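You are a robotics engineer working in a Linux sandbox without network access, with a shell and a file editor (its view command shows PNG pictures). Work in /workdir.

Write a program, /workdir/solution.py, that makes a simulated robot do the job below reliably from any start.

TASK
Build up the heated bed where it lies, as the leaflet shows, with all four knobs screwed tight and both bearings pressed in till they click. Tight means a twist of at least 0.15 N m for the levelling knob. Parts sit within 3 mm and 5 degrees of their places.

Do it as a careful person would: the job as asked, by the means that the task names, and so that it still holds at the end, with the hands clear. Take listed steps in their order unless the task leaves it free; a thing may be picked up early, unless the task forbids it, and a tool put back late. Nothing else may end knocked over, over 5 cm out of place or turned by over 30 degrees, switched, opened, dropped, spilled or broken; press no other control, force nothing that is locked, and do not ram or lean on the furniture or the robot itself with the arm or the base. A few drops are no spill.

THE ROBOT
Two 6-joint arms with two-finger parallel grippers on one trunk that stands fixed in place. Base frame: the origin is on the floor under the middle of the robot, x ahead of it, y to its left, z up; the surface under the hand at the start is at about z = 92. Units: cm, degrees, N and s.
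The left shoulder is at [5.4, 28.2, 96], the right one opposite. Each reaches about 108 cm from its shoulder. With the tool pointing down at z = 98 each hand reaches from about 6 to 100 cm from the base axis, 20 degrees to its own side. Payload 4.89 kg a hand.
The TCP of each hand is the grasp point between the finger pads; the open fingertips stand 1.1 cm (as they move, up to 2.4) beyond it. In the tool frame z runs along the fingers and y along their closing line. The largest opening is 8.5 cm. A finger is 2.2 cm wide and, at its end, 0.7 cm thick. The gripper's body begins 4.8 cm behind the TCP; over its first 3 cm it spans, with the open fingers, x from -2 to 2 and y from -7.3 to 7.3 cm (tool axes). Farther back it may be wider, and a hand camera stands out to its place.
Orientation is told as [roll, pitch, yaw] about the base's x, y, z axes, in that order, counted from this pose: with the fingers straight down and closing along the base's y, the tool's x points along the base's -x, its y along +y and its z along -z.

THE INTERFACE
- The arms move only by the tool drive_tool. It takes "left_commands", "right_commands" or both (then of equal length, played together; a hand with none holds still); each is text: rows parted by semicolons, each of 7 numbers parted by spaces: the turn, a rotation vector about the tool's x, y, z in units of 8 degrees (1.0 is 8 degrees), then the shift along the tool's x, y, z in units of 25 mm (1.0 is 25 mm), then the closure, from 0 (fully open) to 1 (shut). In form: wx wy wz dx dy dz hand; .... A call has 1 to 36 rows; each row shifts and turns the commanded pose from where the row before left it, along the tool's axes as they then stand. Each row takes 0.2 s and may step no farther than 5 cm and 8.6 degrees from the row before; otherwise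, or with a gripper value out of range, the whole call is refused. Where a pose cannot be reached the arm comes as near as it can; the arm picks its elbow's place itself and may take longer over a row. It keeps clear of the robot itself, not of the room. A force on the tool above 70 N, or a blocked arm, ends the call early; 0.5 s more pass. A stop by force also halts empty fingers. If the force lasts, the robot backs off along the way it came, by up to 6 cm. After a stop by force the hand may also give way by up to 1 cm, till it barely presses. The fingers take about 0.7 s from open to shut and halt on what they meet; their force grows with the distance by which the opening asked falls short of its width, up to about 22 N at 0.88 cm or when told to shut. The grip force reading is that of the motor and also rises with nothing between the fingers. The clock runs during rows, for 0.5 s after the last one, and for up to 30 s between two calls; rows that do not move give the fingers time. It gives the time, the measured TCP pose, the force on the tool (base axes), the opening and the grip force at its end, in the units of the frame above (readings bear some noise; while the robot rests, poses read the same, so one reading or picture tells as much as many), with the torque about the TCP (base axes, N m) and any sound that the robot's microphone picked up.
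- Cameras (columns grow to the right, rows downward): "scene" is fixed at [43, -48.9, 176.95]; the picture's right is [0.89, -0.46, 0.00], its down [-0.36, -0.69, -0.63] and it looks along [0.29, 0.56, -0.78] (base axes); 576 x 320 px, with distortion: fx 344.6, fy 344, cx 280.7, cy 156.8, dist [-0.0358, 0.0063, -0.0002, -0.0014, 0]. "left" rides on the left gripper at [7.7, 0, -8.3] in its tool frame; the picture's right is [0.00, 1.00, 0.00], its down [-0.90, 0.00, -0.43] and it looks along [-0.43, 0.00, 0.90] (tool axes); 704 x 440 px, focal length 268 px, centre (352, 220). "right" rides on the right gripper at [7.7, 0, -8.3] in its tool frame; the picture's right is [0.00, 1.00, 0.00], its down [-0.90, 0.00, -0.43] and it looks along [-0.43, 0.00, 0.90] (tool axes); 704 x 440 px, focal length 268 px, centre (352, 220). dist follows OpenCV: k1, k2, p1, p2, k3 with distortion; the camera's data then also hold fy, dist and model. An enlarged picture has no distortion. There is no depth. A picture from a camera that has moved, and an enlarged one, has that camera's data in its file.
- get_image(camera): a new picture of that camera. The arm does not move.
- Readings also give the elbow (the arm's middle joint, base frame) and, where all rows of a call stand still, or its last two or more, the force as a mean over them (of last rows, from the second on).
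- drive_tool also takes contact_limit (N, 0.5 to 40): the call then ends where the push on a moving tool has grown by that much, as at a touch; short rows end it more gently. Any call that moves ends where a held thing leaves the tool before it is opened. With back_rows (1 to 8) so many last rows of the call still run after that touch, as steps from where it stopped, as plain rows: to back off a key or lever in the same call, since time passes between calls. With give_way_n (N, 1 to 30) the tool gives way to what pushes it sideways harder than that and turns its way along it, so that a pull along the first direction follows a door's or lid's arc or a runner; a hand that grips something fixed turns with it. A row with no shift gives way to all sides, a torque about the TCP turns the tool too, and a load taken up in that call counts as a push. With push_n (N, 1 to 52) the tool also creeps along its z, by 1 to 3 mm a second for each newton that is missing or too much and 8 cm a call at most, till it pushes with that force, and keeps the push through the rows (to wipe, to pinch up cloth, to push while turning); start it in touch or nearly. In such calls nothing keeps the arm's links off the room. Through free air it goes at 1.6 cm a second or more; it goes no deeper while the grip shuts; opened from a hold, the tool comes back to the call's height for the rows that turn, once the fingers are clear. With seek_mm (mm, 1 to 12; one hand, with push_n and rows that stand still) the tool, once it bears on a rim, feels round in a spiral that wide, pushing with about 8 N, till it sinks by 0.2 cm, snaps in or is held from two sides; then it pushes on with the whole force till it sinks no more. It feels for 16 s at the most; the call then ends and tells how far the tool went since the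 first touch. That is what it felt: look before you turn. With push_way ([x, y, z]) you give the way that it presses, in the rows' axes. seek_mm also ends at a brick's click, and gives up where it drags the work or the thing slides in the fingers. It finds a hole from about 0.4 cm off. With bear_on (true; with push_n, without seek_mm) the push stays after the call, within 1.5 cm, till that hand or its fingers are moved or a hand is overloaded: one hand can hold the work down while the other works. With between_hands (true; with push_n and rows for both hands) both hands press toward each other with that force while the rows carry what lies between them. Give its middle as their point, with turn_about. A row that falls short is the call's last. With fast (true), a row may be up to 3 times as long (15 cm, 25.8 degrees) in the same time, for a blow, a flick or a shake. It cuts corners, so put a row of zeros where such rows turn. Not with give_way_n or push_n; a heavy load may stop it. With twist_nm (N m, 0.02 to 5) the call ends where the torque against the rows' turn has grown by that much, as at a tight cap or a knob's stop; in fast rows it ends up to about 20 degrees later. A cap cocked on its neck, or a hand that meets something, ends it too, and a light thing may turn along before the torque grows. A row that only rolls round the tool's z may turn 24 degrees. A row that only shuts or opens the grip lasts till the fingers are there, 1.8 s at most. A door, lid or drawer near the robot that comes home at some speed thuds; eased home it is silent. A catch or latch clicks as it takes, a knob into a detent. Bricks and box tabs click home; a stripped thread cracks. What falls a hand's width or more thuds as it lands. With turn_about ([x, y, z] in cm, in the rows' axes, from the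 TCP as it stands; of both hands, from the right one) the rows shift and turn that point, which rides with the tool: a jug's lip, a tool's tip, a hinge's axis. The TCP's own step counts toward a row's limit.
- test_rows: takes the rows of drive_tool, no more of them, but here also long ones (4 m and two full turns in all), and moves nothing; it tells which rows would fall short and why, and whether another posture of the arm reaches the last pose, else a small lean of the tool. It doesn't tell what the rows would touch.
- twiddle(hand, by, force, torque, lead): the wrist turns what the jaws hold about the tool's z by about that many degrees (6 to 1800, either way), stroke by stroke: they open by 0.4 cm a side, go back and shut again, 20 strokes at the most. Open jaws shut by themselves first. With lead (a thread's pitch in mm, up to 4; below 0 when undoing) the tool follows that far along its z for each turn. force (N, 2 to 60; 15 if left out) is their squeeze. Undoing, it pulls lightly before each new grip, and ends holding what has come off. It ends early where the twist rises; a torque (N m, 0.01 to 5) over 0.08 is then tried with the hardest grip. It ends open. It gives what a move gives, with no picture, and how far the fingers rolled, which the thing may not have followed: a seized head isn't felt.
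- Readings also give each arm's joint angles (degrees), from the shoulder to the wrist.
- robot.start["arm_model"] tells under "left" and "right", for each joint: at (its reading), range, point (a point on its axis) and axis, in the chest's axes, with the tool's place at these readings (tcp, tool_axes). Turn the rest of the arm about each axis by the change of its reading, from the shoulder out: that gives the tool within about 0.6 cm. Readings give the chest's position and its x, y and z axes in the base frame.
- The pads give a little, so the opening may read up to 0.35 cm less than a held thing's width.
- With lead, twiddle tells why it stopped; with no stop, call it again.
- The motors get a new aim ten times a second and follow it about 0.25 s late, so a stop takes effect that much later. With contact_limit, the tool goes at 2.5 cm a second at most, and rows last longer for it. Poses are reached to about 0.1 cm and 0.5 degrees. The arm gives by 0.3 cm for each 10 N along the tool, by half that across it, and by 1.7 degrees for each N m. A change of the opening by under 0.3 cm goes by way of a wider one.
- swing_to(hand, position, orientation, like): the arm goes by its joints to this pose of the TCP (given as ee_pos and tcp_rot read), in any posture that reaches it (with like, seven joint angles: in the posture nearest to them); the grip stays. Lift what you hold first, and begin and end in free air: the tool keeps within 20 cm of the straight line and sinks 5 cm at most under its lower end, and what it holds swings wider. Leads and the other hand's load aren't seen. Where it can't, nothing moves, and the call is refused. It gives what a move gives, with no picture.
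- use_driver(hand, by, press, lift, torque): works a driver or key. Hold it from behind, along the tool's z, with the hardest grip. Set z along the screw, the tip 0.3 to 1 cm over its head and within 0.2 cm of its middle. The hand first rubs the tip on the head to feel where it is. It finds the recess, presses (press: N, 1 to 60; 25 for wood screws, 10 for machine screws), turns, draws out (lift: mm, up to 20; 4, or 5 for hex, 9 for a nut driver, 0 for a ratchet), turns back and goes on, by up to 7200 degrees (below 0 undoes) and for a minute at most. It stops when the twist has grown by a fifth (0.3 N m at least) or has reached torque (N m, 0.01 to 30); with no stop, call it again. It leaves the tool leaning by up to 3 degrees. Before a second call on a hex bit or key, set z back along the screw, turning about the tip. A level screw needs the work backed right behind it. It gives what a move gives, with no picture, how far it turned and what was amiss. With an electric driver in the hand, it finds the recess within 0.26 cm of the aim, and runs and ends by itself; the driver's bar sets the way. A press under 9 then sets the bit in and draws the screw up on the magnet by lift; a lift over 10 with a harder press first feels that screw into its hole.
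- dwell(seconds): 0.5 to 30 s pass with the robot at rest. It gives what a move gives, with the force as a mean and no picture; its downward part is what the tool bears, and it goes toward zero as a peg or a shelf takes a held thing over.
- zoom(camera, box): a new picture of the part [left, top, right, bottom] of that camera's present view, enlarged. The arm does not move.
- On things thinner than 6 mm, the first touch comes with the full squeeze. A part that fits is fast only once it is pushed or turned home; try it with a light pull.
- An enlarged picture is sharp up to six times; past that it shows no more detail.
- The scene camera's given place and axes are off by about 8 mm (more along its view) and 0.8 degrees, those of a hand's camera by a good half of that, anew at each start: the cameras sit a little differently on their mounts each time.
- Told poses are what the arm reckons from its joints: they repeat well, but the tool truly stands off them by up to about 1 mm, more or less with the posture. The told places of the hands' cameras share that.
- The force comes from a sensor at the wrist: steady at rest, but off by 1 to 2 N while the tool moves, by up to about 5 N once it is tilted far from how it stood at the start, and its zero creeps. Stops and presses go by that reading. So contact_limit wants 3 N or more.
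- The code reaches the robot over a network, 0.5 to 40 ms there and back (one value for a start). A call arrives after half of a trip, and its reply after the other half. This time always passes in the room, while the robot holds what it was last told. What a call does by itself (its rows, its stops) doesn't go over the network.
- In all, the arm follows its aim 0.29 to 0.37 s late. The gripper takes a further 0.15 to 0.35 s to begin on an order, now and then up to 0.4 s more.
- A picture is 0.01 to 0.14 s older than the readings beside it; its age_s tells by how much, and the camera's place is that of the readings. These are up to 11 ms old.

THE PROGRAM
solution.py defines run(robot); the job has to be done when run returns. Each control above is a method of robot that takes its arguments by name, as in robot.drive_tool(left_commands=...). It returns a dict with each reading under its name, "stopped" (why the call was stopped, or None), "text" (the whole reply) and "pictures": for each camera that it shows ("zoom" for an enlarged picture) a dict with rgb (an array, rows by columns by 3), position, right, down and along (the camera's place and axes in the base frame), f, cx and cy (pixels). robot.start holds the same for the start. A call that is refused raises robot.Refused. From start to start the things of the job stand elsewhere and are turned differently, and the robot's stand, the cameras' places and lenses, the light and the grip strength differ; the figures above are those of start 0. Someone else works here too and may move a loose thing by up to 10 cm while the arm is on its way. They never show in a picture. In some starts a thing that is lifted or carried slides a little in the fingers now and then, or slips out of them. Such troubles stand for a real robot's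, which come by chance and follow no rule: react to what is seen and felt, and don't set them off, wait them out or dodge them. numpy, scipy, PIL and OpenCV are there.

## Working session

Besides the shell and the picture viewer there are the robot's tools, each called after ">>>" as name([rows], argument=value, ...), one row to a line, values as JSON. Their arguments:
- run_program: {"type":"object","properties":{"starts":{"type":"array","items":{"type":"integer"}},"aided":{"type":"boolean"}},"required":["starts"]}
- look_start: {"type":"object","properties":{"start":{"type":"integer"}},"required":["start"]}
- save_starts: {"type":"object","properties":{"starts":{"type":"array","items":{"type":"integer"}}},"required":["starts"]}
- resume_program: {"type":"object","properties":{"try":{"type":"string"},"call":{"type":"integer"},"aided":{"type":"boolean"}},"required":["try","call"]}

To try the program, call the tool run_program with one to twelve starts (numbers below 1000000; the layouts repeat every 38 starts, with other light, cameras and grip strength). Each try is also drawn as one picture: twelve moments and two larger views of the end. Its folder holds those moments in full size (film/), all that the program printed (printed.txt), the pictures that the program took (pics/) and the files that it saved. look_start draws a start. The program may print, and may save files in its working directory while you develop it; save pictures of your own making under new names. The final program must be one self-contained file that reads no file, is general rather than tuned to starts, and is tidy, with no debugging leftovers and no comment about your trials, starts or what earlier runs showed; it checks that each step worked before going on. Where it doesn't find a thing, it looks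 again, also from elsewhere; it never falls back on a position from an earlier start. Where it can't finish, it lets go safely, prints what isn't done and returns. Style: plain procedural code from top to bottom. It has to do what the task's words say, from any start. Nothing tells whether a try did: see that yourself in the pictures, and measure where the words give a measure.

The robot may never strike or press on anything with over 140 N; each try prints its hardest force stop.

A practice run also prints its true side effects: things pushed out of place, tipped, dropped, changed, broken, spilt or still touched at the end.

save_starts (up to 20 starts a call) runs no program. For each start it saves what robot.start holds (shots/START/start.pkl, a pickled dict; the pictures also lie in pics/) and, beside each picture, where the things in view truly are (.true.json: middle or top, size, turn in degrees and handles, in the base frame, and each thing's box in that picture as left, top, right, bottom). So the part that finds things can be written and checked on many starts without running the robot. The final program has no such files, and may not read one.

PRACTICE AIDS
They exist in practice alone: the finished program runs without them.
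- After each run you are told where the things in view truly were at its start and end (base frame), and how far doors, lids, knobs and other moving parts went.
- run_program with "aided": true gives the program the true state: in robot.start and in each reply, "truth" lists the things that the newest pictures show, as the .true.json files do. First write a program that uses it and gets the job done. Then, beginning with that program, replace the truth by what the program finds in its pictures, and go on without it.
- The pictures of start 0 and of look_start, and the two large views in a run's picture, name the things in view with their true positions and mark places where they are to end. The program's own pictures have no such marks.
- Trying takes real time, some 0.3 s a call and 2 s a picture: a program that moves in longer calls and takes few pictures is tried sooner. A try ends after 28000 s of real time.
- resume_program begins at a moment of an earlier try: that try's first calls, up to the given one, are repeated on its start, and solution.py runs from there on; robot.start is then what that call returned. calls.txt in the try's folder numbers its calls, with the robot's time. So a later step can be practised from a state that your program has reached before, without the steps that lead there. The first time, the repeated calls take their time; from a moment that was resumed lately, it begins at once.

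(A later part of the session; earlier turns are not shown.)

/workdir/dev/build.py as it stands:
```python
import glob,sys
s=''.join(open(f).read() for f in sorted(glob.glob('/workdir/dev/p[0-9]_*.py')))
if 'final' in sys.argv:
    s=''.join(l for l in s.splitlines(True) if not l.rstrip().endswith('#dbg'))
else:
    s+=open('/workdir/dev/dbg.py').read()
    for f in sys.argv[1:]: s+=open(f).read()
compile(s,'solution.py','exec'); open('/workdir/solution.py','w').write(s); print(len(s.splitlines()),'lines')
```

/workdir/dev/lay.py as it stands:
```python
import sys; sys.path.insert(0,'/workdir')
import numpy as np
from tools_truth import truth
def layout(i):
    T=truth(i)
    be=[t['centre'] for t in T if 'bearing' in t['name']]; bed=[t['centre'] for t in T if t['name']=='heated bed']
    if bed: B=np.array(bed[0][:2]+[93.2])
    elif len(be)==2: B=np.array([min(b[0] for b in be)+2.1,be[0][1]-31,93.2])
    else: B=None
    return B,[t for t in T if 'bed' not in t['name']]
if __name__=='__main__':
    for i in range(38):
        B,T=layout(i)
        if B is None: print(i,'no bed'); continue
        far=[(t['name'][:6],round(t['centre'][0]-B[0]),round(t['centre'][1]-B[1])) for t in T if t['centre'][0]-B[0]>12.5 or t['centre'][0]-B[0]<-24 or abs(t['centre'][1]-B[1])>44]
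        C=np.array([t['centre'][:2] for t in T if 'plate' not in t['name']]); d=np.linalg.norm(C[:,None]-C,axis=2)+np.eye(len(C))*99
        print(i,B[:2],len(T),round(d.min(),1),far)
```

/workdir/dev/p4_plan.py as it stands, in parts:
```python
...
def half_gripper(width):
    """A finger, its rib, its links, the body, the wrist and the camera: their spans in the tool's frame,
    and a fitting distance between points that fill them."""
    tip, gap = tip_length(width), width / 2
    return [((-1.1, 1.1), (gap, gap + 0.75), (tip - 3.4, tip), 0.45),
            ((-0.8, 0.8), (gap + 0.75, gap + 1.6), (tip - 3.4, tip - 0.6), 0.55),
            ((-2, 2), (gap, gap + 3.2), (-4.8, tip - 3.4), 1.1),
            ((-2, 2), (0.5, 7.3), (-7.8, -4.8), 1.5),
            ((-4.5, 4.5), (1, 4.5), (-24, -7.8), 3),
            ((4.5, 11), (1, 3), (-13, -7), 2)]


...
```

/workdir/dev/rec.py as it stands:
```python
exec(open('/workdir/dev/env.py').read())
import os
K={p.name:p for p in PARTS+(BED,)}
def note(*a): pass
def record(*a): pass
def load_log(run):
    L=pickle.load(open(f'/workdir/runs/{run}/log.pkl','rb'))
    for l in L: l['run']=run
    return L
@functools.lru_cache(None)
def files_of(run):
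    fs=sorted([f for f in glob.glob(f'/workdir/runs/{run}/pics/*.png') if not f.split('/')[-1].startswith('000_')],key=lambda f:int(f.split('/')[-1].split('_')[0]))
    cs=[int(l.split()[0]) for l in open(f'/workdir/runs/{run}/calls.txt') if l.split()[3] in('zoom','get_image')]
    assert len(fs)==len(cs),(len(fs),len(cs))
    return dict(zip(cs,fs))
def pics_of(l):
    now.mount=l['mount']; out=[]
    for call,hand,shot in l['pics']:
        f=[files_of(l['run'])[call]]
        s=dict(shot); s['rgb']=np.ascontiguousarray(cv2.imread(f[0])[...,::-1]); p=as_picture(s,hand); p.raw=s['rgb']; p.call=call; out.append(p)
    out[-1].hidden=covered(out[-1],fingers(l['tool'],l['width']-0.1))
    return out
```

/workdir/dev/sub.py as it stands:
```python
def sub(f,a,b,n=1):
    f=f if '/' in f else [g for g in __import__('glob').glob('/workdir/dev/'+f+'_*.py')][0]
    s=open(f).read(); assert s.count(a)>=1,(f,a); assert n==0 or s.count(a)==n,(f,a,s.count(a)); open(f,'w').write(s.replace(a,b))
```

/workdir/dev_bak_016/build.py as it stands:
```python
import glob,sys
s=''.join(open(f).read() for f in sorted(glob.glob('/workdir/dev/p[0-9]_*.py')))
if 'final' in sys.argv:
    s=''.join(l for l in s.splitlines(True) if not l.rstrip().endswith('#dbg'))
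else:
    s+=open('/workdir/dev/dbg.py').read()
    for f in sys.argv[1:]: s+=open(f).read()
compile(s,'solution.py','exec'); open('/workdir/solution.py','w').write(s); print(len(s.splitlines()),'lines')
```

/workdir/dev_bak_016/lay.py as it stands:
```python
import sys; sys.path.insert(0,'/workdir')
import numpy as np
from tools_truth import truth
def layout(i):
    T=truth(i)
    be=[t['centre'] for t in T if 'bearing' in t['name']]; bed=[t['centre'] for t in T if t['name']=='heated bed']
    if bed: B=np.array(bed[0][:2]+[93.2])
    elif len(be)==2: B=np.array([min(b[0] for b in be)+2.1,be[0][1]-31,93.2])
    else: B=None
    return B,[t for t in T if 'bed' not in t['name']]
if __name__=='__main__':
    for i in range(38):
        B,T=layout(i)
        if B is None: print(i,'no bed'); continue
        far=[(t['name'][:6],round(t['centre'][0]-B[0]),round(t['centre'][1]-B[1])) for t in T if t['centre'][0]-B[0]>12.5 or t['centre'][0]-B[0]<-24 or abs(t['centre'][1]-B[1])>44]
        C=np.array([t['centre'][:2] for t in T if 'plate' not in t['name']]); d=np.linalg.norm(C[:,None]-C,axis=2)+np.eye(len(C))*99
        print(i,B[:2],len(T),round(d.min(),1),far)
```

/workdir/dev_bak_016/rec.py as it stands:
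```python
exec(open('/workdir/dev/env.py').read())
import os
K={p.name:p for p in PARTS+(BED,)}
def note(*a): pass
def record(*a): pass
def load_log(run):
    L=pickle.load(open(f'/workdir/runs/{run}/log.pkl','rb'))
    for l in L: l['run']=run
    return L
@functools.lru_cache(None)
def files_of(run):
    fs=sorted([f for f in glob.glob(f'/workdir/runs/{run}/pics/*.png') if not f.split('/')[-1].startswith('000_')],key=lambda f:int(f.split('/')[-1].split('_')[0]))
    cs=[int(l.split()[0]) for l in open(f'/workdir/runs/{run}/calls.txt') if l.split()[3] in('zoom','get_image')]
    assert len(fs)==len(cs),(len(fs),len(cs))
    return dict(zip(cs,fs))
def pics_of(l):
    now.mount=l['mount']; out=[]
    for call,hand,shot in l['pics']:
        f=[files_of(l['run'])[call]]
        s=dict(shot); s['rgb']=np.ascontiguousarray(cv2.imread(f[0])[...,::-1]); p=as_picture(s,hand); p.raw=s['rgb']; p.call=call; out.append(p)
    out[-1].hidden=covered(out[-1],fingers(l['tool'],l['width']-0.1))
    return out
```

```bash
cd /workdir; sed -n 331,610p dev/p5_act.py; cat dev/p6_main.py; cat dev/dbg.py
```

```text
    """Whether the part is so near its seat that it must be down on its stud, or between its clips."""
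    pose = compose(inverse(seat), plainest(part, pose))
    yaw = heading(pose[1][:, 0])
    yaw = yaw if part is BRACKET else wrap(2 * yaw) / 2 if part in (PLATE, BEARING) else 0
    highest = 0.85 if part is BEARING else 0.38
    return np.hypot(*pose[0][:2]) < 0.5 and -0.38 < pose[0][2] < highest and lean(pose) < 6 and abs(yaw) < 5


def see_seated(part, seat):
    """The pose of a part that should be at or over its seat, and its agreement with a picture."""
    picture = look_at(part, seat)
    guesses = [shifted(seat, height * UP) for height in (0, 0.4, 0.8)]
    pose, score = best_fit([picture], part, guesses, give=(0.05, 0.05, 0.5, 1.5, 1.5, 2), reaches=FINE)
    record("seated", [picture], part, pose, score, seat)  #dbg
    return pose, score


# ---------------------------------------------------------------- handling parts

def take(thing, plan):
    """Makes sure that the thing is still there, grips it and lifts it a little."""
    part = thing.part
    use(plan.hand)
    pick = compose(thing.pose, plan.grip)
    way_up = unit(UP - pick[1][2, 1] * pick[1][:, 1])
    travel(within_reach(plan.hand, shifted(pick, 4.5 * way_up)), plan.width + plan.wider)
    picture = allow_for_others(look_at(part, thing.pose, 4.0), part, thing)
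    yaw_give = 0.01 if part is KNOB or part in SPACERS else 2
    pose = fit([picture], part, thing.pose, (0.2, 0.2, 0.01, 0.01, 0.01, yaw_give), reaches=FINE)
    record("over", [picture], part, pose, agreement([picture], part, pose), thing.pose)  #dbg
    if agreement([picture], part, pose) < LIKELY - 0.1 or np.linalg.norm(pose[0] - thing.pose[0]) > 0.5:
        raise Trouble(f"the {part.name} has moved")
    pick = compose(pose, plan.grip)
    settle(shifted(pick, 2 * way_up))
    lower(-2 * way_up, 6, 0.4)
    if (tool_pose(plan.hand)[0] - pick[0]) @ way_up > 0.3:
        raise Trouble(f"the fingers met something over the {part.name}")
    grip_to(0)
    tool = tool_pose(plan.hand)
    now.held, now.width = thing, plan.width
    thing.takes += 1
    centred = shifted(pose, pick[1][:, 1] * (pick[1][:, 1] @ (tool[0] - pick[0])))
    now.grip = compose(inverse(centred), (tool[0], pick[1]))
    note("   took", part.name, plan.hand, "w", opening(plan.hand), "off", (tool[0] - pick[0]) @ pick[1])  #dbg
    still_held()
    rise(3, way_up)


def drag(thing, plan):
    """Bears lightly on the thing with shut fingers and draws it out into the open."""
    use(plan.hand)
    travel(within_reach(plan.hand, shifted(plan.pose, 4.5 * UP)), 0)
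    settle(shifted(plan.pose, 0.8 * UP))
    lower(-1.1 * UP, 3, 0.1)
    go([shifted(now.aim[plan.hand], -0.1 * UP)])
    note("   bears", tool_pose(plan.hand)[0] - plan.pose[0], now.reading[now.hand + "_wrist_force"])  #dbg
    lower(DRAG * plan.way, 10, 0.4)
    thing.pose = shifted(thing.pose, 0.7 * (tool_pose(plan.hand)[0] - plan.pose[0]) * (1, 1, 0))
    thing.takes, now.dropped_at = thing.takes + 1, thing.pose[0]
    note("   dragged", tool_pose(plan.hand)[0] - plan.pose[0], now.reading[now.hand + "_wrist_force"])  #dbg
    rise(4.5)


def release():
    grip_to(now.width + JUST_OPEN)
    now.held = None


def set_down(pose):
    """Puts the held thing on the table at this pose, and lets go."""
    thing = now.held
    travel(shifted(compose(pose, now.grip), 2.2 * UP))
    lower(-1.2 * UP, 5, 0.4) or lower(-1.5 * UP, 3.5, 0.15)
    thing.pose = plainest(thing.part, held_pose())
    note("   set down", thing.pose[0] - pose[0], now.reading[now.hand + "_wrist_force"])  #dbg
    release()
    rise(4)


def height_over(seat):
    """How far the held thing still is over its seat."""
    return held_pose()[0][2] - seat[0][2]


def slide_on(seat):
    """Lowers the held thing over its stud or studs, feeling for the hole if it catches. True once it is down."""
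    part = now.held.part
    lower(-(height_over(seat) + 0.15) * UP, 4)
    note("   lowered", height_over(seat), now.reading[now.hand + "_wrist_force"])  #dbg
    on_tip = now.bed[0][2] + STUD_HEIGHT - seat[0][2]
    if height_over(seat) > max(on_tip - 0.6, 0.15):
        before = tool_pose(now.hand)[0]  #dbg
        push([now.aim[now.hand]] * 5, 6, seek_mm=4)
        note("   sought", height_over(seat), tool_pose(now.hand)[0] - before)  #dbg
        if 0.15 < height_over(seat) < on_tip - 0.15:
            lower(-(height_over(seat) + 0.15) * UP, 5)
    if part is BRACKET and 0.2 < height_over(seat) < 1:
        push([spun(now.aim[now.hand], seat[0], yaw) for yaw in 4 * np.sin(np.linspace(0, 2 * np.pi, 24))], 4)
        note("   wiggled", height_over(seat))  #dbg
    return height_over(seat) < {KNOB: 0.2, BRACKET: 0.3}.get(part, 0.7)


def press_in(seat):
    """Presses the held bearing into its clips. True once it has clicked or lies between them."""
    now.sounds = ""
    drive(now.hand, line(now.aim[now.hand], -(height_over(seat) + 0.3) * UP, 0.15), contact_limit=20)
    note("   pressed", height_over(seat), now.sounds, now.reading[now.hand + "_wrist_force"])  #dbg
    if "snap" not in now.sounds:
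        still_held()
    return height_over(seat) < 0.75


def press_home(bearing, seat):
    """Presses a bearing that lies between its clips right down, with shut fingers."""
    heights = height_map(without=bearing)
    plans = []
    for hand, tilt, yaw in itertools.product(HANDS, (0, 10, 20, 30), (0, 180)):
        axes = seat[1] @ tool_axes(yaw, tilt)
        pose = placed(seat, BEARING.middle) - axes[:, 2] * (BEARING.middle[2] + tip_length(0)), axes
        plans.append((strain(hand, pose, 3, (0,), heights) + tilt / 5, hand, pose))
    cost, hand, pose = min(plans, key=lambda plan: plan[0])
    if cost == np.inf:
        raise Trouble("no hand can press the bearing in")
    use(hand)
    travel(shifted(pose, 3 * UP), 0)
    settle(shifted(pose, 1.2 * UP))
    lower(-2 * UP, 20, 0.15)
    height = tool_pose(hand)[0][2] - pose[0][2]
    note("   pressed home", height, now.sounds, now.reading[now.hand + "_wrist_force"])  #dbg
    rise(3)
    if not -0.45 < height < 0.25:
        raise Trouble("the bearing did not click in")


def arc(start, axis, degrees, step):
    count = max(1, int(np.ceil(abs(degrees) / step)))
    return [spun(start, axis, degrees * k / count) for k in range(1, count + 1)]


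def put_on(plan):
    """Brings the held thing to its seat, lets go and checks by eye that it sits there."""
    thing, part = now.held, now.held.part
    on_bed = compose(inverse(now.bed), plan.pose)
    height = hover_height(part, plan.pose)
    for _ in range(3):
        travel(shifted(compose(compose(now.bed, on_bed), now.grip), height * UP))
        see_held()
        see_bed()
        seat = compose(now.bed, on_bed)
        settle(shifted(compose(seat, now.grip), (height - 0.4) * UP))
        if press_in(seat) if part is BEARING else slide_on(seat):
            break
        rise(height - height_over(seat))
    else:
        raise Trouble(f"the {part.name} did not go home")
    thing.pose = seat = shifted(seat, (held_pose()[0] - seat[0]) * (1, 1, 0))
    if part is KNOB:
        push(arc(now.aim[now.hand], seat[0], -FIRST_TURN, 6), 4)
    release()
    rise(4.5)
    pose, score = see_seated(part, seat)
    if score < LIKELY - 0.15 or not sits_at(part, pose, seat):
        raise Trouble(f"the {part.name} does not look seated")
    if part is BEARING and ("snap" not in now.sounds or pose[0][2] - seat[0][2] > 0.3):
        press_home(thing, seat)


def let_go():
    """Frees the working hand after a trouble; what it holds goes on the table."""
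    try:
        rise(4)
        if now.held:
            heights = height_map(without=now.held)
            for _, pose, height in set_down_targets(now.held, free_spot(now.held), now.grip):
                if strain(now.hand, compose(pose, now.grip), height, (now.width + JUST_OPEN,), heights, 0) < np.inf:
                    return set_down(pose)
    except Trouble as trouble:
        note("   let_go:", trouble)  #dbg
    if now.held:
        drive(now.hand, line(now.aim[now.hand], -12 * UP, 0.4), contact_limit=4)
        lose_held()
        grip_to(now.width + JUST_OPEN)
        drive(now.hand, line(now.aim[now.hand], 5 * UP, 1))


# ---------------------------------------------------------------- screwing

THREAD_LENGTH, THREAD_TURN = 0.5, 2250  # cm and degrees from where a knob starts down to the plate
TIGHT, FIRM = 0.22, 0.3  # N m: the least twist that is accepted, and the one aimed at


def twist(axis):
    """The torque on the tool about the vertical through this point, in N m."""
    lever = (tool_pose(now.hand)[0] - axis) / 100
    return now.reading[now.hand + "_wrist_torque"][2] + np.cross(lever, now.reading[now.hand + "_wrist_force"])[2]


def foot_of(knob):
    """Where the knob's foot is on its stud, going by how far it has been turned."""
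    return knob.pose[0] + THREAD_LENGTH * max(0, 1 - knob.turned / THREAD_TURN) * UP


def swing_back(plan, foot, yaw):
    """Opens the fingers round the knob and turns them from this yaw back to the start of a stroke."""
    grip_to(KNOB_OPEN)
    now.aim[now.hand] = tool_pose(now.hand)
    poses = arc(knob_grip(foot, yaw, plan.tilt), foot, plan.first - yaw, 24)
    go(poses + poses[-1:], most_turn=25.5, fast=True)
    settle(poses[-1])


def grip_knob(width):
    grip_to(width)
    if opening(now.hand) < KNOB_HOLD + 0.1:
        raise Trouble("there is no knob between the fingers")


def stroke(plan, knob, first):
    """Runs the knob on with a light grip. Returns by how much the fingers turned, and whether it grew stiff."""
    grip_knob(KNOB_HOLD)
    start, span, why = now.aim[now.hand], plan.first - plan.last, None
    if first:
        push(arc(start, knob.pose[0], -min(span, 96), 8), 4)
    else:
        step = (16 if plan.tilt else 23) / (1 if knob.turned < 0.75 * THREAD_TURN else 1.5)
        why = drive(now.hand, arc(start, knob.pose[0], -span, step), most_turn=24, twist_nm=0.12, fast=plan.tilt > 0)
    note("      stroke", round(knob.turned), twist(knob.pose[0]), now.reading[now.hand + "_wrist_force"], opening(plan.hand))  #dbg
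    return (heading(start[1][:, 1]) - heading(tool_pose(now.hand)[1][:, 1]) + 10) % 360 - 10, bool(why)


def tighten(plan, knob, step, goal):
    """Turns the knob on in small steps with the full grip, till the twist reaches the goal or the stroke ends.
    Returns by how much the fingers turned, and the highest twist."""
    zero, twists = twist(knob.pose[0]), [0]
    grip_knob(0)
    while max(twists) < goal and step * len(twists) <= min(plan.first - plan.last, 16 * step):
        go(arc(now.aim[now.hand], knob.pose[0], -step, step))
        twists.append(twist(knob.pose[0]) - zero)
    note("      twists", round(knob.turned), np.array(twists))  #dbg
    return step * (len(twists) - 1), max(twists)


def screw_down(knob):
    """Turns the knob, stroke by stroke, till it is down on the plate and has felt tight twice running."""
    plan = plan_strokes(knob)
    note("   strokes", vars(plan))  #dbg
    use(plan.hand)
    yaw = (plan.first + plan.last) / 2
    travel(within_reach(plan.hand, shifted(knob_grip(foot_of(knob), yaw, plan.tilt), 4 * UP)), KNOB_OPEN)
    see_bed()
    around = knob_grip(foot_of(knob), yaw, plan.tilt)
    settle(within_reach(plan.hand, shifted(around, 1.5 * UP), 0.3))
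    if lower(around[0] - tool_pose(plan.hand)[0], 6, 0.4):
        raise Trouble("the fingers met something over the knob")
    begun, stiff, felt_tight = knob.turned, False, 0
    while felt_tight < 2:
        if knob.turned > max(begun, THREAD_TURN) + 900:
            raise Trouble("the knob turns without getting tight")
        swing_back(plan, foot_of(knob), yaw)
        if stiff:
            by, highest = tighten(plan, knob, 3, TIGHT) if felt_tight else tighten(plan, knob, 5, FIRM)
            stiff = highest > TIGHT and knob.turned > 0.85 * THREAD_TURN
            felt_tight = felt_tight + 1 if stiff else 0
        else:
            by, stiff = stroke(plan, knob, first=knob.turned == begun)
        yaw, knob.turned = plan.first - by, knob.turned + max(by, 10)
    grip_to(KNOB_OPEN)
    rise(4.5)
    see_bed()
    pose, score = see_seated(KNOB, knob.pose)
    if score < LIKELY - 0.15 or pose[0][2] - knob.pose[0][2] > 0.3:
        raise Trouble("the knob is stiff but does not look down on the plate")


# ---------------------------------------------------------------- the job

# The leaflet's steps: each part with its seats, in the bed's frame.
STEPS = (
    (BRACKET, [STUDS[0]]),
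    (SHORT_SPACER, [STUDS[0] + 0.4 * UP]),
    (LONG_SPACER, STUDS[1:]),
    (PLATE, [PLATE_SEAT]),
    (KNOB, [stud + 2.1 * UP for stud in STUDS]),
    (BEARING, [2.1 * UP + SEAT_X * way for way in (AHEAD, -AHEAD)]),
)


NEAR_LOOKOUTS = ((-18, 8), (-18, 32))
OTHER_LOOKOUTS = ((-6, 20), (-4, 44), (-32, 28), (-30, -4))


def with_retries(tries, action, *arguments):
    """Runs the action till it gets through; after each trouble the hand lets go and rises."""
    for left in reversed(range(tries)):
        try:
            if now.bed_lost:
                locate_bed()
            return action(*arguments)
        except Trouble as trouble:
            note("TROUBLE", trouble)  #dbg
            let_go()
            if not left:
                raise


def loose_thing(part):
    """A loose part of this kind, freshly measured: one that was begun with, else the nearest to the bed."""
    for lookouts in (NEAR_LOOKOUTS, NEAR_LOOKOUTS, OTHER_LOOKOUTS):
        if missing(part) > 0 and not any(thing.takes and not thing.fitted for thing in now.things):
            survey(lookouts)
        things = [thing for thing in now.things if thing.part is part and not thing.fitted]
        for thing in sorted(things, key=lambda thing: (-thing.takes, -min(thing.score, SURE),
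                                                       np.linalg.norm(thing.pose[0] - now.bed[0]))):
            if examine(thing):
                return thing
            if thing.score > SURE:
                break
    raise Trouble(f"no loose {part.name} was found")


def fit_one(part, places):
    """Gets one loose part onto one of these free places, by way of the table where it lies badly.
    Returns the thing and the index of its place."""
    start = THREAD_LENGTH * UP if part is KNOB else 0
    for _ in range(5):
        thing = loose_thing(part)
        seats = [compose(now.bed, (place + start, np.eye(3))) for place in places]
        nearest = min(seats, key=lambda seat: np.linalg.norm(seat[0] - thing.pose[0]))
        if sits_at(part, thing.pose, nearest):
            if part is BEARING:
                press_home(thing, nearest)
            break
        plan = plan_to_seat(thing, seats) if lean(thing.pose) < 8 else None
        aside = plan_to_table(thing) if plan is None or (plan.cost > 7 and not thing.takes) else None
        if not (plan or aside):
            rescue = plan_drag(thing)
            note("drag", rescue and vars(rescue))  #dbg
            if not rescue:
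                forget(thing)
                raise Trouble(f"no hand can take the {part.name} as it lies")
            drag(thing, rescue)
            continue
        note("plan", part.name, "aside" if aside else "direct", (aside or plan).hand, (aside or plan).cost, "tilt", *[tilt_of(compose(p, (aside or plan).grip)[1]) for p in (thing.pose, (aside or plan).pose)])  #dbg
        take(thing, aside or plan)
        if not aside:
            put_on(plan)
            break
        set_down(aside.pose)
    else:
        raise Trouble(f"the {part.name} would not lie well")
    on_bed = compose(inverse(now.bed), thing.pose)[0]
    return thing, int(np.argmin([np.linalg.norm(place - on_bed) for place in places]))


def begin(robot):
    now.robot, now.reading, now.sounds = robot, robot.start, ""
    now.hand, now.held, now.things, now.doubted, now.dropped_at = "right", None, [], [], None
    now.bed, now.bed_lost, now.bed_just_found = None, True, False
    now.arm, now.aim, now.closure, now.mount, now.eye, now.whole, now.leaflet = {}, {}, {}, {}, {}, {}, {}
    for hand in HANDS:
        now.arm[hand], now.aim[hand], now.closure[hand] = read_arm(robot.start, hand), tool_pose(hand), 0.0
        now.mount[hand], now.leaflet[hand] = ORIGIN, 28 * SIDE[hand]
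        now.whole[hand] = as_picture(robot.start["pictures"][hand], hand)
        now.eye[hand] = compose(inverse(tool_pose(hand)), now.whole[hand].told)


def run(robot):
    begin(robot)
    undone = [part.name for part, places in STEPS for _ in places]
    try:
        with_retries(3, calibrate)
        for part, places in STEPS:
            places = list(places)
            while places:
                thing, index = with_retries(8, fit_one, part, places)
                thing.pose, thing.fitted = compose(now.bed, (places.pop(index), np.eye(3))), True
                if part is KNOB:
                    with_retries(3, screw_down, thing)
                undone.remove(part.name)
                note("DONE", part.name); checkpoint()  #dbg
    except (Trouble, robot.Refused) as reason:
        print(f"Stopped: {reason}. Not fitted: {', '.join(undone)}.")
    try:
        if now.held:
            let_go()
        travel(parking_pose(now.hand), 8.5)
    except (Trouble, robot.Refused) as reason:
        print(f"The hand did not get back to its place: {reason}")
    if not undone:
        print("The bed is built up: four knobs tight, both bearings clicked in.")


import pickle, time, traceback
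np.set_printoptions(precision=2, suppress=True, linewidth=200)
DEBUG_HELD = False
LOG, SHOTS, T0, CALLS = [], [], time.time(), [0]
def note(*a):
    text = f"{now.reading['t']:6.0f} c{CALLS[0]} " + " ".join(f"{v:.2f}" if isinstance(v, (float, np.floating)) else str(v) for v in a)
    open("log.txt", "a").write(text + "\n")
    if "TROUBLE" in text: print(text[:150])
def tilt_of(R): return round(np.degrees(np.arctan2(-R[2, 0], -R[2, 2])))
_as_picture = as_picture
def as_picture(shot, hand):
    p = _as_picture(shot, hand); p.shot = {k: v for k, v in shot.items() if k != "rgb"}; p.call = CALLS[0]; p.truth = LAST.get("truth"); return p
LAST = {}
def record(tag, pictures, part, pose, score, ref=None):
    mid = placed(pose, part.middle); tool = tool_pose(now.hand); extra = []
    T = [t for t in pictures[-1].truth or [] if t["name"] == part.name]
    if T and part is not BED:
        t = min(T, key=lambda t: np.linalg.norm(mid - t["centre"])); extra += ["true", mid - t["centre"], t["tilt"]]
        if tag == "held": extra += ["SHIFT", (t["centre"] - placed(ref, part.middle)) @ tool[1]]
    if ref is not None:
        A = tool[1] if tag in ("held", "slid") else np.eye(3)
        extra += ["d", (mid - placed(ref, part.middle)) @ A, turn_vector(pose[1] @ ref[1].T) @ A]
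    else: extra += ["at", mid, "lean", lean(pose)]
    LOG.append(dict(tag=tag, pics=[(p.call, p.hand, p.shot) for p in pictures], mount=dict(now.mount), part=part.name, pose=pose, score=score, ref=ref, tool=tool, width=opening(now.hand)))
    note("  ", tag, part.name[:8], float(score), *extra)
def checkpoint():
    pickle.dump(LOG, open("log.pkl", "wb"))
    pickle.dump(dict(call=CALLS[0], bed=now.bed, mount=now.mount, leaflet=now.leaflet, hand=now.hand, closure=now.closure,
        things=[dict(vars(t), part=t.part.name) for t in now.things]), open(f"state{CALLS[0]}.pkl", "wb"))
class Spy:
    def __init__(self, robot): self._r = robot; self.start = robot.start; self.Refused = robot.Refused
    def __getattr__(self, name):
        def call(**k):
            CALLS[0] += 1; r = getattr(self._r, name)(**k); LAST["truth"] = r.get("truth")
            if r.get("heard"): note("   HEARD", r["heard"])
            return r
        return call
_run = run
def run(robot):
    try: _run(Spy(robot))
    except Exception: note("CRASH", traceback.format_exc()); raise
    finally: checkpoint(); print("sim", round(now.reading["t"]), "real", round(time.time() - T0), "calls", CALLS[0])
```

```bash
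cd /workdir; ls -t /tmp/*.py /tmp/*.png | head -12; ls runs | tail -8; cat dev/t_mc.py; cat /tmp/t1.py | head -50
```

```text
/tmp/t2.py
/tmp/t1.py
/tmp/t.py
/tmp/d13.py
017_start26
017_start27
017_start3
017_start32
017_start33
017_start36
017_start6
018_start19
exec(open('/workdir/dev/t_why.py').read().split("if __name__")[0])
from scipy.spatial import ConvexHull
def scene(run,stage):
    restore(run); now.things=[]; now.held=None
    seq=[(p,pl) for p,places in STEPS for pl in places]
    for p,pl in seq[:stage]:
        now.things.append(Record(part=p,pose=compose(now.bed,(pl,np.eye(3))),score=1,fitted=True,takes=0,turned=0))
def obstacles():
    P=[placed(now.bed,x) for x in TERMINALS+[drum(.25,0,3)+s for s in STUDS]]
    P+=[x for t in now.things for x in solids(t.part,t.pose)]
    return [ConvexHull(x).equations for x in P]
def dense(part):
    rng=np.random.default_rng(0); out=[]
    for pc in part.pieces+part.plain:
        a,b=rng.integers(len(pc),size=(2,300)); w=rng.random((300,1)); out.append(pc[a]*w+pc[b]*(1-w))
    return np.vstack(out)
def samples(part,n,rng):
    E=obstacles(); D=dense(part); out=[]
    while len(out)<n:
        R0={BEARING:[np.eye(3)],KNOB:[np.eye(3),turn(AHEAD,14),turn(AHEAD,180)],BRACKET:[np.eye(3),turn(AHEAD,90),turn(AHEAD,-90)]}.get(part,[np.eye(3),turn(AHEAD,90),turn(AHEAD,90)])
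        R=turn(UP,rng.uniform(0,360))@R0[rng.integers(len(R0))]
        xy=np.array([rng.uniform(-12,15),rng.uniform(-12,12),0]); at=placed(now.bed,xy)-R@part.middle
        ground=now.bed[0][2]-(0 if max(abs(xy))<8 else .3)
        at[2]=ground-(part.points@R[2]).min(); pts=placed((at,R),D)
        loc=placed(inverse(now.bed),pts)
        if np.any(loc[:,0]>16.1+.6*loc[:,2]): continue
        if any(np.any(np.all(pts@e[:,:3].T+e[:,3]<0,axis=1)) for e in E): continue
        out.append((xy,plainest(part,(at,R))))
    return out
if __name__=='__main__':
  run=sys.argv[1]
  for name in sys.argv[3:]:
    part,stage={'b':(BEARING,10),'k':(KNOB,8),'s':(LONG_SPACER,3),'c':(BRACKET,0)}[name]
    scene(run,stage); res=Counter(); t0=time.time(); bad=[]
    for xy,pose in samples(part,int(sys.argv[2]),np.random.default_rng(1)):
        th=Record(part=part,pose=pose,score=1,fitted=False,takes=1,turned=0); now.things.append(th); t1=time.time()
        pl=plan_to_table(th); dr=None if pl else plan_drag(th); now.things.remove(th)
        under=part in(BEARING,KNOB) and abs(xy[0])<4.4 and abs(xy[1])<3.2
        r='under' if under and not pl else 'none' if pl is None else f'w{pl.width}+{pl.wider}'; res[r]+=1
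        if not pl: print('   ',r,xy[:2].round(1),round(heading(pose[1][:,1])),round(lean(pose)),round(time.time()-t1),'s',dr and (round(dr.cost,1),round(heading(dr.way)),dr.hand,round(np.linalg.norm(lean_vector(-dr.pose[1][:,2])))))
    print(part.name,dict(res),round(time.time()-t0)); print('   ',bad,flush=True)
exec(open('/workdir/dev/t_why.py').read().split("if __name__")[0])
for run,c in (('017_start16',340),('017_start3',512),('017_start3',500),('017_start10',406)):
    sts=sorted(int(f.split('state')[1][:-4]) for f in glob.glob(f'/workdir/runs/{run}/state*.pkl'))
    restore(run,max(s for s in sts if s<c)); now.things=[t for t in now.things if t.fitted]; now.held=None
    l=[l for l in load_log(run) if l['tag']=='examine' and l['pics'][-1][0]==c][0]
    pose=at_rest(pics_of(l),BEARING,l['pose']); th=Record(part=BEARING,pose=pose,score=1,fitted=False,takes=1); now.things.append(th)
    t0=time.time(); pl=plan_to_table(th); t1=time.time(); dr=plan_drag(th)
    print(run,compose(inverse(now.bed),pose)[0],pl and (pl.cost,pl.width,pl.wider,pl.grip[0]),dr and (dr.cost,dr.way,dr.pose[0]-middle_of(th)),t1-t0,time.time()-t1)ls: cannot access '/tmp/*.png': No such file or directory
```

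```bash
cd /workdir; cat /tmp/t2.py; ls -t *.png dev/*.png runs/018_start19/* | head -20; tail -30 solution.py
```

```text
exec(open('/workdir/dev/rec.py').read())
import re
OUT=[]
def note(*a): OUT.append(a[1:])
res=[]
for d in sorted(glob.glob('/workdir/runs/01[4-7]_start*')):
    run=d.split('/')[-1]; txt=open(d+'/log.txt').read()
    for l in load_log(run):
        if l['tag']=='examine' and l['part']==KNOB.name and l['score']>.5:
            c=l['pics'][-1][0]; m=re.search(rf'c{c}\s+examine levellin \S+ true \[.*?\] (\d+)',txt)
            if not m: continue
            P=pics_of(l); new=right_way_round(P,l['pose']); f,b=OUT[-1]; res.append((f,b,int(m[1]),lean(l['pose']),lean(new),run,c))
a=np.array([r[:5] for r in res]); print(len(a),'top side: brass max',np.sort(a[(a[:,0]>.4)&(a[:,2]<120),1])[-6:])
for r in res:
    if r[0]<.6 or r[1]>.1 or abs(r[2]-r[4])>20: print(np.round(r[:5],2),r[5:])
tmp_a.png
runs/018_start19/printed.txt
runs/018_start19/solution.py
tmp_zone.png
runs/018_start19/calls.txt
runs/018_start19/film.png

runs/018_start19/film:
00_0s.png
01_29s.png
02_55s.png
03_73s.png
04_100s.png
05_134s.png
06_170s.png
07_214s.png
08_265s.png
09_312s.png
10_389s.png
11_441s.png
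def checkpoint():
    pickle.dump(LOG, open("log.pkl", "wb"))
    pickle.dump(dict(call=CALLS[0], bed=now.bed, mount=now.mount, leaflet=now.leaflet, hand=now.hand, closure=now.closure,
        things=[dict(vars(t), part=t.part.name) for t in now.things]), open(f"state{CALLS[0]}.pkl", "wb"))
class Spy:
    def __init__(self, robot): self._r = robot; self.start = robot.start; self.Refused = robot.Refused
    def __getattr__(self, name):
        def call(**k):
            CALLS[0] += 1; r = getattr(self._r, name)(**k); LAST["truth"] = r.get("truth")
            if r.get("heard"): note("   HEARD", r["heard"])
            return r
        return call
_run = run
def run(robot):
    try: _run(Spy(robot))
    except Exception: note("CRASH", traceback.format_exc()); raise
    finally: checkpoint(); print("sim", round(now.reading["t"]), "real", round(time.time() - T0), "calls", CALLS[0])

def run(robot):
    r = robot.start
    now.robot, now.reading, now.sounds, now.closure, now.aim = robot, r, "", {"right": 1.0}, {}
    now.aim["right"] = tool_pose("right")
    print(r["right_ee_pos"], r["right_tcp_rot"], r["right_wrist_force"], r["right_joint angles"], r["right_opening"])
    robot.get_image(camera="right"); robot.get_image(camera="scene")
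    for k in range(8):
        why = drive("right", line(now.aim["right"], -0.3 * UP, 0.15), contact_limit=5)
        r = now.reading
        print(why and why[:70], r["right_ee_pos"], r["right_wrist_force"], r["right_wrist_torque"])
        if why: break
    robot.get_image(camera="right")ls: cannot access 'dev/*.png': No such file or directory
```

View /workdir/tmp_a.png

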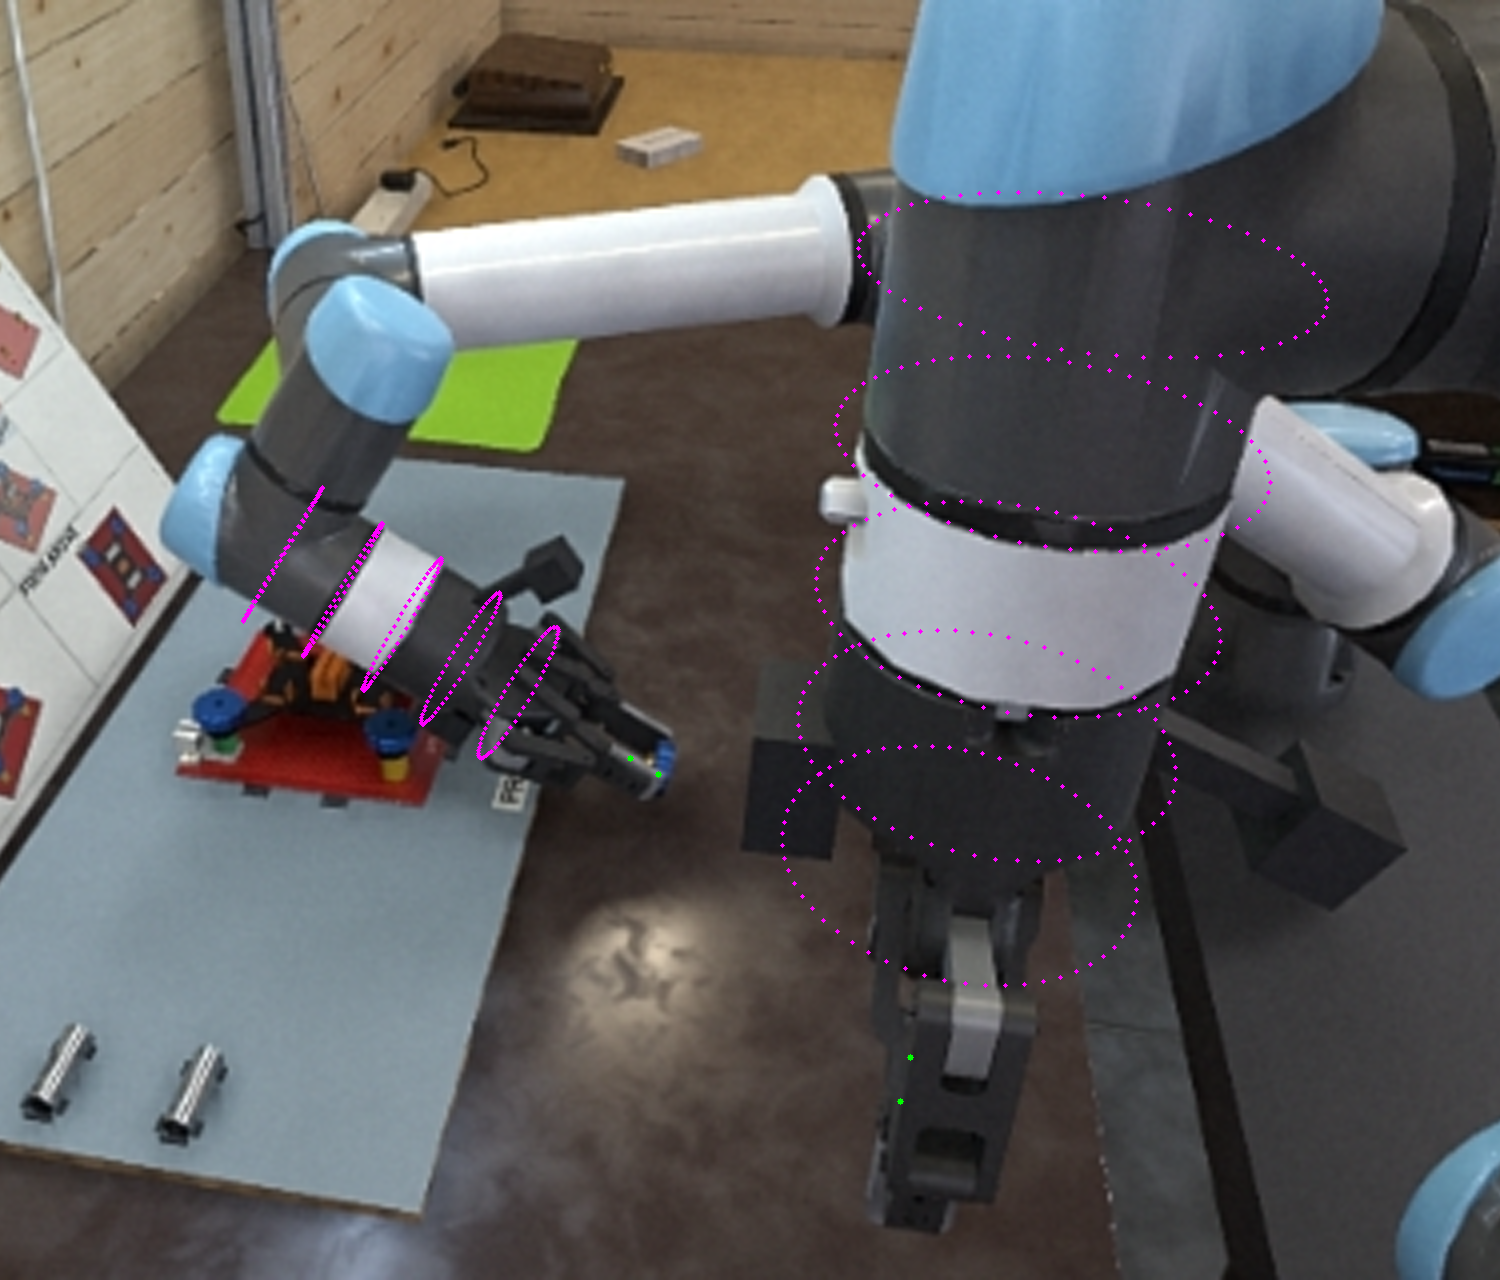

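```bash
cd /workdir; cat runs/018_start19/printed.txt; ls runs/018_start19/ runs/018_start19/pics | tail -30
```

```text
[54.42, 0.09, 97.22] [-0.2, 60.0, -0.5] [-1.0, -1.8, -1.5] [21.7, 56.7, 0.0, 35.4, 34.0, 71.1, 11.5] 3.32
None [54.43, 0.08, 96.89] [-1.2, -2.5, -0.8] [0.19, 0.04, -0.3]
None [54.43, 0.07, 96.55] [-0.9, -2.4, -1.0] [0.18, 0.09, -0.27]
None [54.42, 0.08, 96.25] [-0.7, -2.4, -1.5] [0.19, 0.14, -0.29]
stopped in row 2 (right hand): the force on the tool changed by as muc [54.42, 0.07, 96.0] [-0.5, -1.9, -1.7] [0.15, 0.19, -0.23]
runs/018_start19/:
calls.txt
film
film.png
pics
printed.txt
solution.py

runs/018_start19/pics:
320_right.json
320_right.png
321_scene.json
321_scene.png
326_right.json
326_right.png
```

```bash
cd /workdir; cat dev/sub.py; cat dev/t_plan.py | head -60; cat dev/t_why.py | head -30
```

```text
def sub(f,a,b,n=1):
    f=f if '/' in f else [g for g in __import__('glob').glob('/workdir/dev/'+f+'_*.py')][0]
    s=open(f).read(); assert s.count(a)>=1,(f,a); assert n==0 or s.count(a)==n,(f,a,s.count(a)); open(f,'w').write(s.replace(a,b))
exec(open('dev/env.py').read())
from lay import layout
import pickle
def note(*a): pass
K={p.name:p for p in PARTS}
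def thing_of(t,B):
    part=K[t['name']]; c=np.array(t['centre']); tilt=t['tilt']; R=turn(UP,t['yaw']+90); loc=c-B
    out=np.array([np.sign(loc[0]),0,0]) if abs(abs(loc[0])-14.5)<abs(abs(loc[1])-35) else np.array([0,np.sign(loc[1]),0])
    if part is BEARING: R=np.eye(3)
    elif tilt==90 and part is BRACKET: R=turn(UP,90)@turn(AHEAD,-90)
    elif tilt: R=turn(np.cross(UP,out),tilt)@R
    pose=plainest(part,(c-R@part.middle,R))
    if tilt in(0,90) or part is BEARING:
        low=placed(pose,part.points)[:,2].min(); pose=shifted(pose,UP*(min((92,92.2,92.9),key=lambda z:abs(z-low))-low))
    return Record(part=part,pose=pose,score=1,fitted=False)
def seats_of(part):
    z={BRACKET:0,SHORT_SPACER:.4,LONG_SPACER:0,PLATE:1.8,KNOB:2.1,BEARING:2.1}[part]
    P={BRACKET:STUDS[:1],SHORT_SPACER:STUDS[:1],LONG_SPACER:STUDS[1:],PLATE:[0*UP],KNOB:STUDS,BEARING:[SEAT_X*AHEAD,-SEAT_X*AHEAD]}[part]
    return [compose(now.bed,(p+z*UP,np.eye(3))) for p in P]
def tl(R): return round(np.degrees(np.arctan2(-R[2,0],-R[2,2])))
def desc(t,p):
    a=compose(t.pose,p.grip); b=compose(p.pose,p.grip)
    return f"{p.hand[0].upper()}{tl(a[1])}"+(f">{tl(b[1])}/{lean(plainest(t.part,p.pose)):.0f}" if lean(t.pose)>3 else '')+f"({p.cost:.1f})"
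if __name__=='__main__':
 for i in ([int(a) for a in sys.argv[1:]] or range(38)):
    s=pickle.load(open(f'shots/{i}/start.pkl','rb')); now.arm={h:read_arm(s,h) for h in HANDS}
    B,T=layout(i); now.bed=(B,np.eye(3)); now.leaflet={'left':21,'right':-21 if i!=12 else -26}; now.things=[thing_of(t,B) for t in T]; out=[]; t0=time.time(); worst=0
    for part in PARTS:
        seats=seats_of(part); o=part.name[:2]+':'
        for t in sorted([t for t in now.things if t.part is part],key=lambda t:-t.pose[0][1]):
            for k in range(3):
                t1=time.time()
                p=plan_to_seat(t,seats) if lean(t.pose)<8 else None
                if p and (p.cost<7 or k): worst=max(worst,time.time()-t1); break
                q=plan_to_table(t); worst=max(worst,time.time()-t1)
                if not q: break
                o+='~'+desc(t,q); R=plainest(part,q.pose)[1]; t.pose=(q.pose[0]*[1,1,0]+92*UP,turn(UP,heading(R[:,0])))
            if not p: o+='FAIL '; seat=seats.pop(); t.pose=seat; continue
            o+=desc(t,p); j=np.argmin([np.linalg.norm(s[0]-p.pose[0]) for s in seats]); t.pose=seats.pop(j)
            if part is KNOB: q=plan_strokes(t,t.pose); o+=f"[{q.hand[0]}{q.tilt}:{q.first-q.last:.0f}]"
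            o+=' '
        out.append(o)
    print(i,''.join(out),f'{time.time()-t0:.0f}/{worst:.0f}s',flush=True)
exec(open('/workdir/dev/rec.py').read())
from collections import Counter
def restore(run,n=None):
    fs=sorted(glob.glob(f'/workdir/runs/{run}/state*.pkl'),key=lambda f:int(f.split('state')[1][:-4]))
    S=pickle.load(open(fs[-1] if n is None else f'/workdir/runs/{run}/state{n}.pkl','rb'))
    s=pickle.load(open(f"/workdir/shots/{int(run.split('start')[1])%38}/start.pkl",'rb')); now.arm={h:read_arm(s,h) for h in HANDS}
    now.bed,now.mount,now.leaflet=S['bed'],S['mount'],S['leaflet']; now.things=[Record(**dict(t,part=K[t['part']])) for t in S['things']]
def why(th,cands):
    heights=height_map(without=th); floor=placed(th.pose,th.part.points)[:,2].min()+th.part.floor; cnt=Counter()
    for cost,grip,width in cands:
        pick=compose(th.pose,grip)
        if placed(pick,gripper(width))[:,2].min()<floor: r='floor'
        else:
            r=[]
            for h in HANDS:
                a=posture(h,pick); sp=min(a.spare,posture(h,shifted(pick,2*UP)).spare)
                r.append('reach' if sp<.5 else 'roll' if abs(a.roll)>166 else 'wrist' if over(heights,a.wrist[None])<9 else 'room' if any(over(heights,placed(pick,gripper(w)))<.15 for w in (width,width+WIDE_OPEN)) else 'ok')
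            r=(width,)+tuple(r)
        cnt[r]+=1
    print(cnt)
if __name__=='__main__':
  for run,part in (('013_start1',BRACKET),('013_start30',SHORT_SPACER)):
    restore(run)
    for t in now.things: print('  ',t.part.name,middle_of(t),round(t.score,2),t.pose[1][:,0],t.pose[1][:,2])
    th=max([t for t in now.things if t.part is part],key=lambda t:t.score)
    why(th,grips(th,range(-60,36,5),np.arange(-0.9,1,0.3)))
```

```bash
cd /workdir; sed -i 's/plan_strokes(t,t.pose)/plan_strokes(t)/' dev/t_plan.py; cat dev/env.py; python dev/build.py; (timeout 560 python dev/t_plan.py $(seq 0 18) > /tmp/before_a.txt 2>&1 & timeout 560 python dev/t_plan.py $(seq 19 37) > /tmp/before_b.txt 2>&1; wait); cat /tmp/before_a.txt /tmp/before_b.txt | cut -c1-330 | head -8; wc -l /tmp/before_?.txt
```

```text
import sys,glob,time
sys.path.insert(0,'/workdir/dev')
from data import *
for f in sorted(glob.glob('/workdir/dev/p[0-9]_*.py')):
    exec(compile(open(f).read(),f,'exec'))
np.set_printoptions(precision=3,suppress=True,linewidth=170)
def pic_of(l):
    s=dict(l['pic']); 
    if 'rgb' not in s: s['rgb']=rgb(l)
    p=as_picture(s,l['hand']); p.raw=s['rgb']; return p
def reset(): now.mount={h:(np.zeros(3),np.eye(3)) for h in HANDS}
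def draw(p,part,pose,im=None,col=(255,0,255)):
    im=(p.raw if im is None else im).copy()
    for a in outline(p,part,pose,4)[1]: cv2.circle(im,(int(a[0]*16),int(a[1]*16)),12,col,-1,cv2.LINE_AA,4)
    return im
RUNS=(3,4,5,9,12,15,23,30)
1713 lines
0 ca:~L0(2.3)L0(0.7) sh:R25(4.1) lo:R0(0.2) L0(0.5) R25(3.8) ca:L0(0.0) le:L0(0.1)[l0:330] L0(0.1)[l0:324] L0(0.1)[l0:330] R15(1.3)[l0:330] li:L0(0.0) L0(0.0)  3/1s
1 ca:~L15(4.8)L15(3.3) sh:R20(3.3) lo:L0(0.0) R0(0.0) R10(1.4) ca:L10(1.4) le:R0(0.1)[r0:330] R10(0.8)[l0:330] R15(1.4)[l30:84] R25(3.8)[r30:84] li:L0(0.6) L15(2.0)  6/2s
2 ca:~R0(1.0)L15(2.3) sh:R25(4.5) lo:L0(0.0) R0(0.0) R15(2.1) ca:L0(0.8) le:R0(0.1)[r0:330] R10(0.9)[l0:330] R15(2.2)[l30:84] L30(4.9)[l20:78] li:L0(0.0) L10(1.1)  6/2s
3 ca:~L20>-60/10(15.7)L0(0.1) sh:L0(0.6) lo:L0(0.0) R0(0.0) R0(0.2) ca:L0>-4/0(0.2) le:R0(0.1)[r0:330] L0(0.1)[l0:330] R0(0.3)[r0:330] R10(0.8)[l0:330] li:L0(0.0) L0(0.0)  3/2s
4 ca:L20(4.0) sh:R15(2.6) lo:R0(0.0) R10(0.7) ~R25>-55/10(11.4)L0(0.0) ca:R0(1.7) le:~L10>-28/0(2.1)R0(0.1)[l0:330] R0(0.1)[r0:330] R10(0.8)[r20:78] ~R0>18/0(2.0)L15(2.2)[r30:84] li:L10(1.1) L20(3.1)  5/2s
5 ca:~L0>21/0(1.1)L10(2.3) sh:R10(0.9) lo:R0(0.0) R0(0.0) R0(0.1) ca:L0(1.1) le:R0(0.1)[l0:330] R0(0.1)[l0:330] R0(0.2)[r0:330] R10(0.9)[r20:108] li:L0(0.1) L10(1.4)  1/0s
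6 ca:L10(1.4) sh:R15(1.6) lo:R0(0.0) R0(0.0) R10(0.7) ca:L0(0.1) le:R0(0.1)[l0:330] R0(0.1)[r0:330] R10(0.8)[r0:330] R15(1.7)[l0:330] li:L0(0.0) L10(1.1)  2/1s
7 ca:L0(2.0) sh:R0(0.3) lo:L0(0.0) ~R20>-60/10(10.2)R0(0.0) R0(0.0) ca:L0(0.1) le:R0(0.1)[l0:324] R0(0.1)[l0:330] R0(0.1)[r0:330] R0(0.3)[l0:330] li:L0(0.1) L0(0.4)  3/2s
  19 /tmp/before_a.txt
  19 /tmp/before_b.txt
  38 total
```

```bash
cd /workdir; python - <<'E'
exec(open('dev/sub.py').read())
sub('p4','''    """A finger, its rib, its links, the body, the wrist and the camera: their spans in the tool's frame,
    and a fitting distance between points that fill them."""''','''    """A finger, its rib, its links, the body, the wrist, the camera and the box opposite it: their spans
    in the tool's frame, and a fitting distance between points that fill them."""''')
sub('p4','''            ((4.5, 11), (1, 3), (-13, -7), 2)]''','''            ((4.5, 11), (1, 3), (-13, -7), 2),
            ((-7, -4.5), (0.7, 2.3), (-13, -7), 1.6)]''')
E
(timeout 560 python dev/t_plan.py $(seq 0 18) > /tmp/after_a.txt 2>&1 & timeout 560 python dev/t_plan.py $(seq 19 37) > /tmp/after_b.txt 2>&1; wait)
python - <<'E'
import re
B=open('/tmp/before_a.txt').read().splitlines()+open('/tmp/before_b.txt').read().splitlines()
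A=open('/tmp/after_a.txt').read().splitlines()+open('/tmp/after_b.txt').read().splitlines()
for b,a in zip(B,A):
    bs,as_=b.split()[:-1],a.split()[:-1]
    d=[(x,y) for x,y in zip(bs,as_) if x!=y]
    if d or 'FAIL' in a: print(bs[0],d,'FAIL' in a)
E
```

```text
3 [('ca:~L20>-60/10(15.7)L0(0.1)', 'ca:~L15>-55/20(16.6)L0(0.1)')] False
4 [('~R25>-55/10(11.4)L0(0.0)', '~R25>-55/10(11.6)L0(0.0)')] False
7 [('~R20>-60/10(10.2)R0(0.0)', '~R30>-50/10(10.4)R0(0.0)')] False
9 [('ca:~L20>-60/10(16.2)L10(1.4)', 'ca:~L15>-55/20(16.6)L10(1.4)'), ('~L20>-60/10(10.2)R0(0.0)', '~L30>-50/10(10.4)R0(0.0)')] False
13 [('sh:R20(3.0)', 'sh:R25(3.9)')] False
17 [('ca:~L20>-60/10(16.7)L0(0.1)', 'ca:~L20>-50/20(17.0)L0(0.1)'), ('R20(3.4)', 'R25(3.9)')] False
19 [('R10(1.5)[l0:330]', 'R20(2.7)[l0:330]')] False
22 [('lo:~R20>-60/10(10.3)R0(0.0)', 'lo:~R30>-50/10(10.4)R0(0.0)')] False
23 [('~R20>-60/10(10.1)L0(0.0)', '~R30>-50/10(10.3)L0(0.0)')] False
24 [('~R20>-60/10(10.1)L0(0.0)', '~R30>-50/10(10.3)L0(0.0)')] False
27 [('~R20>-60/10(11.3)L0(0.0)', '~R25>-55/10(11.3)L0(0.0)')] False
28 [('lo:~R20>-60/10(10.2)L0(0.0)', 'lo:~R30>-50/10(10.4)L0(0.0)')] False
30 [('sh:~R25>-55/10(9.9)L10(0.7)', 'sh:~R25>-55/10(10.3)L10(0.7)')] False
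32 [('R10(1.1)[r0:330]', 'R20(2.6)[r0:330]')] False
34 [('~R20>-60/10(11.0)R10(0.7)', '~R25>-55/10(11.3)R10(0.7)')] False
```

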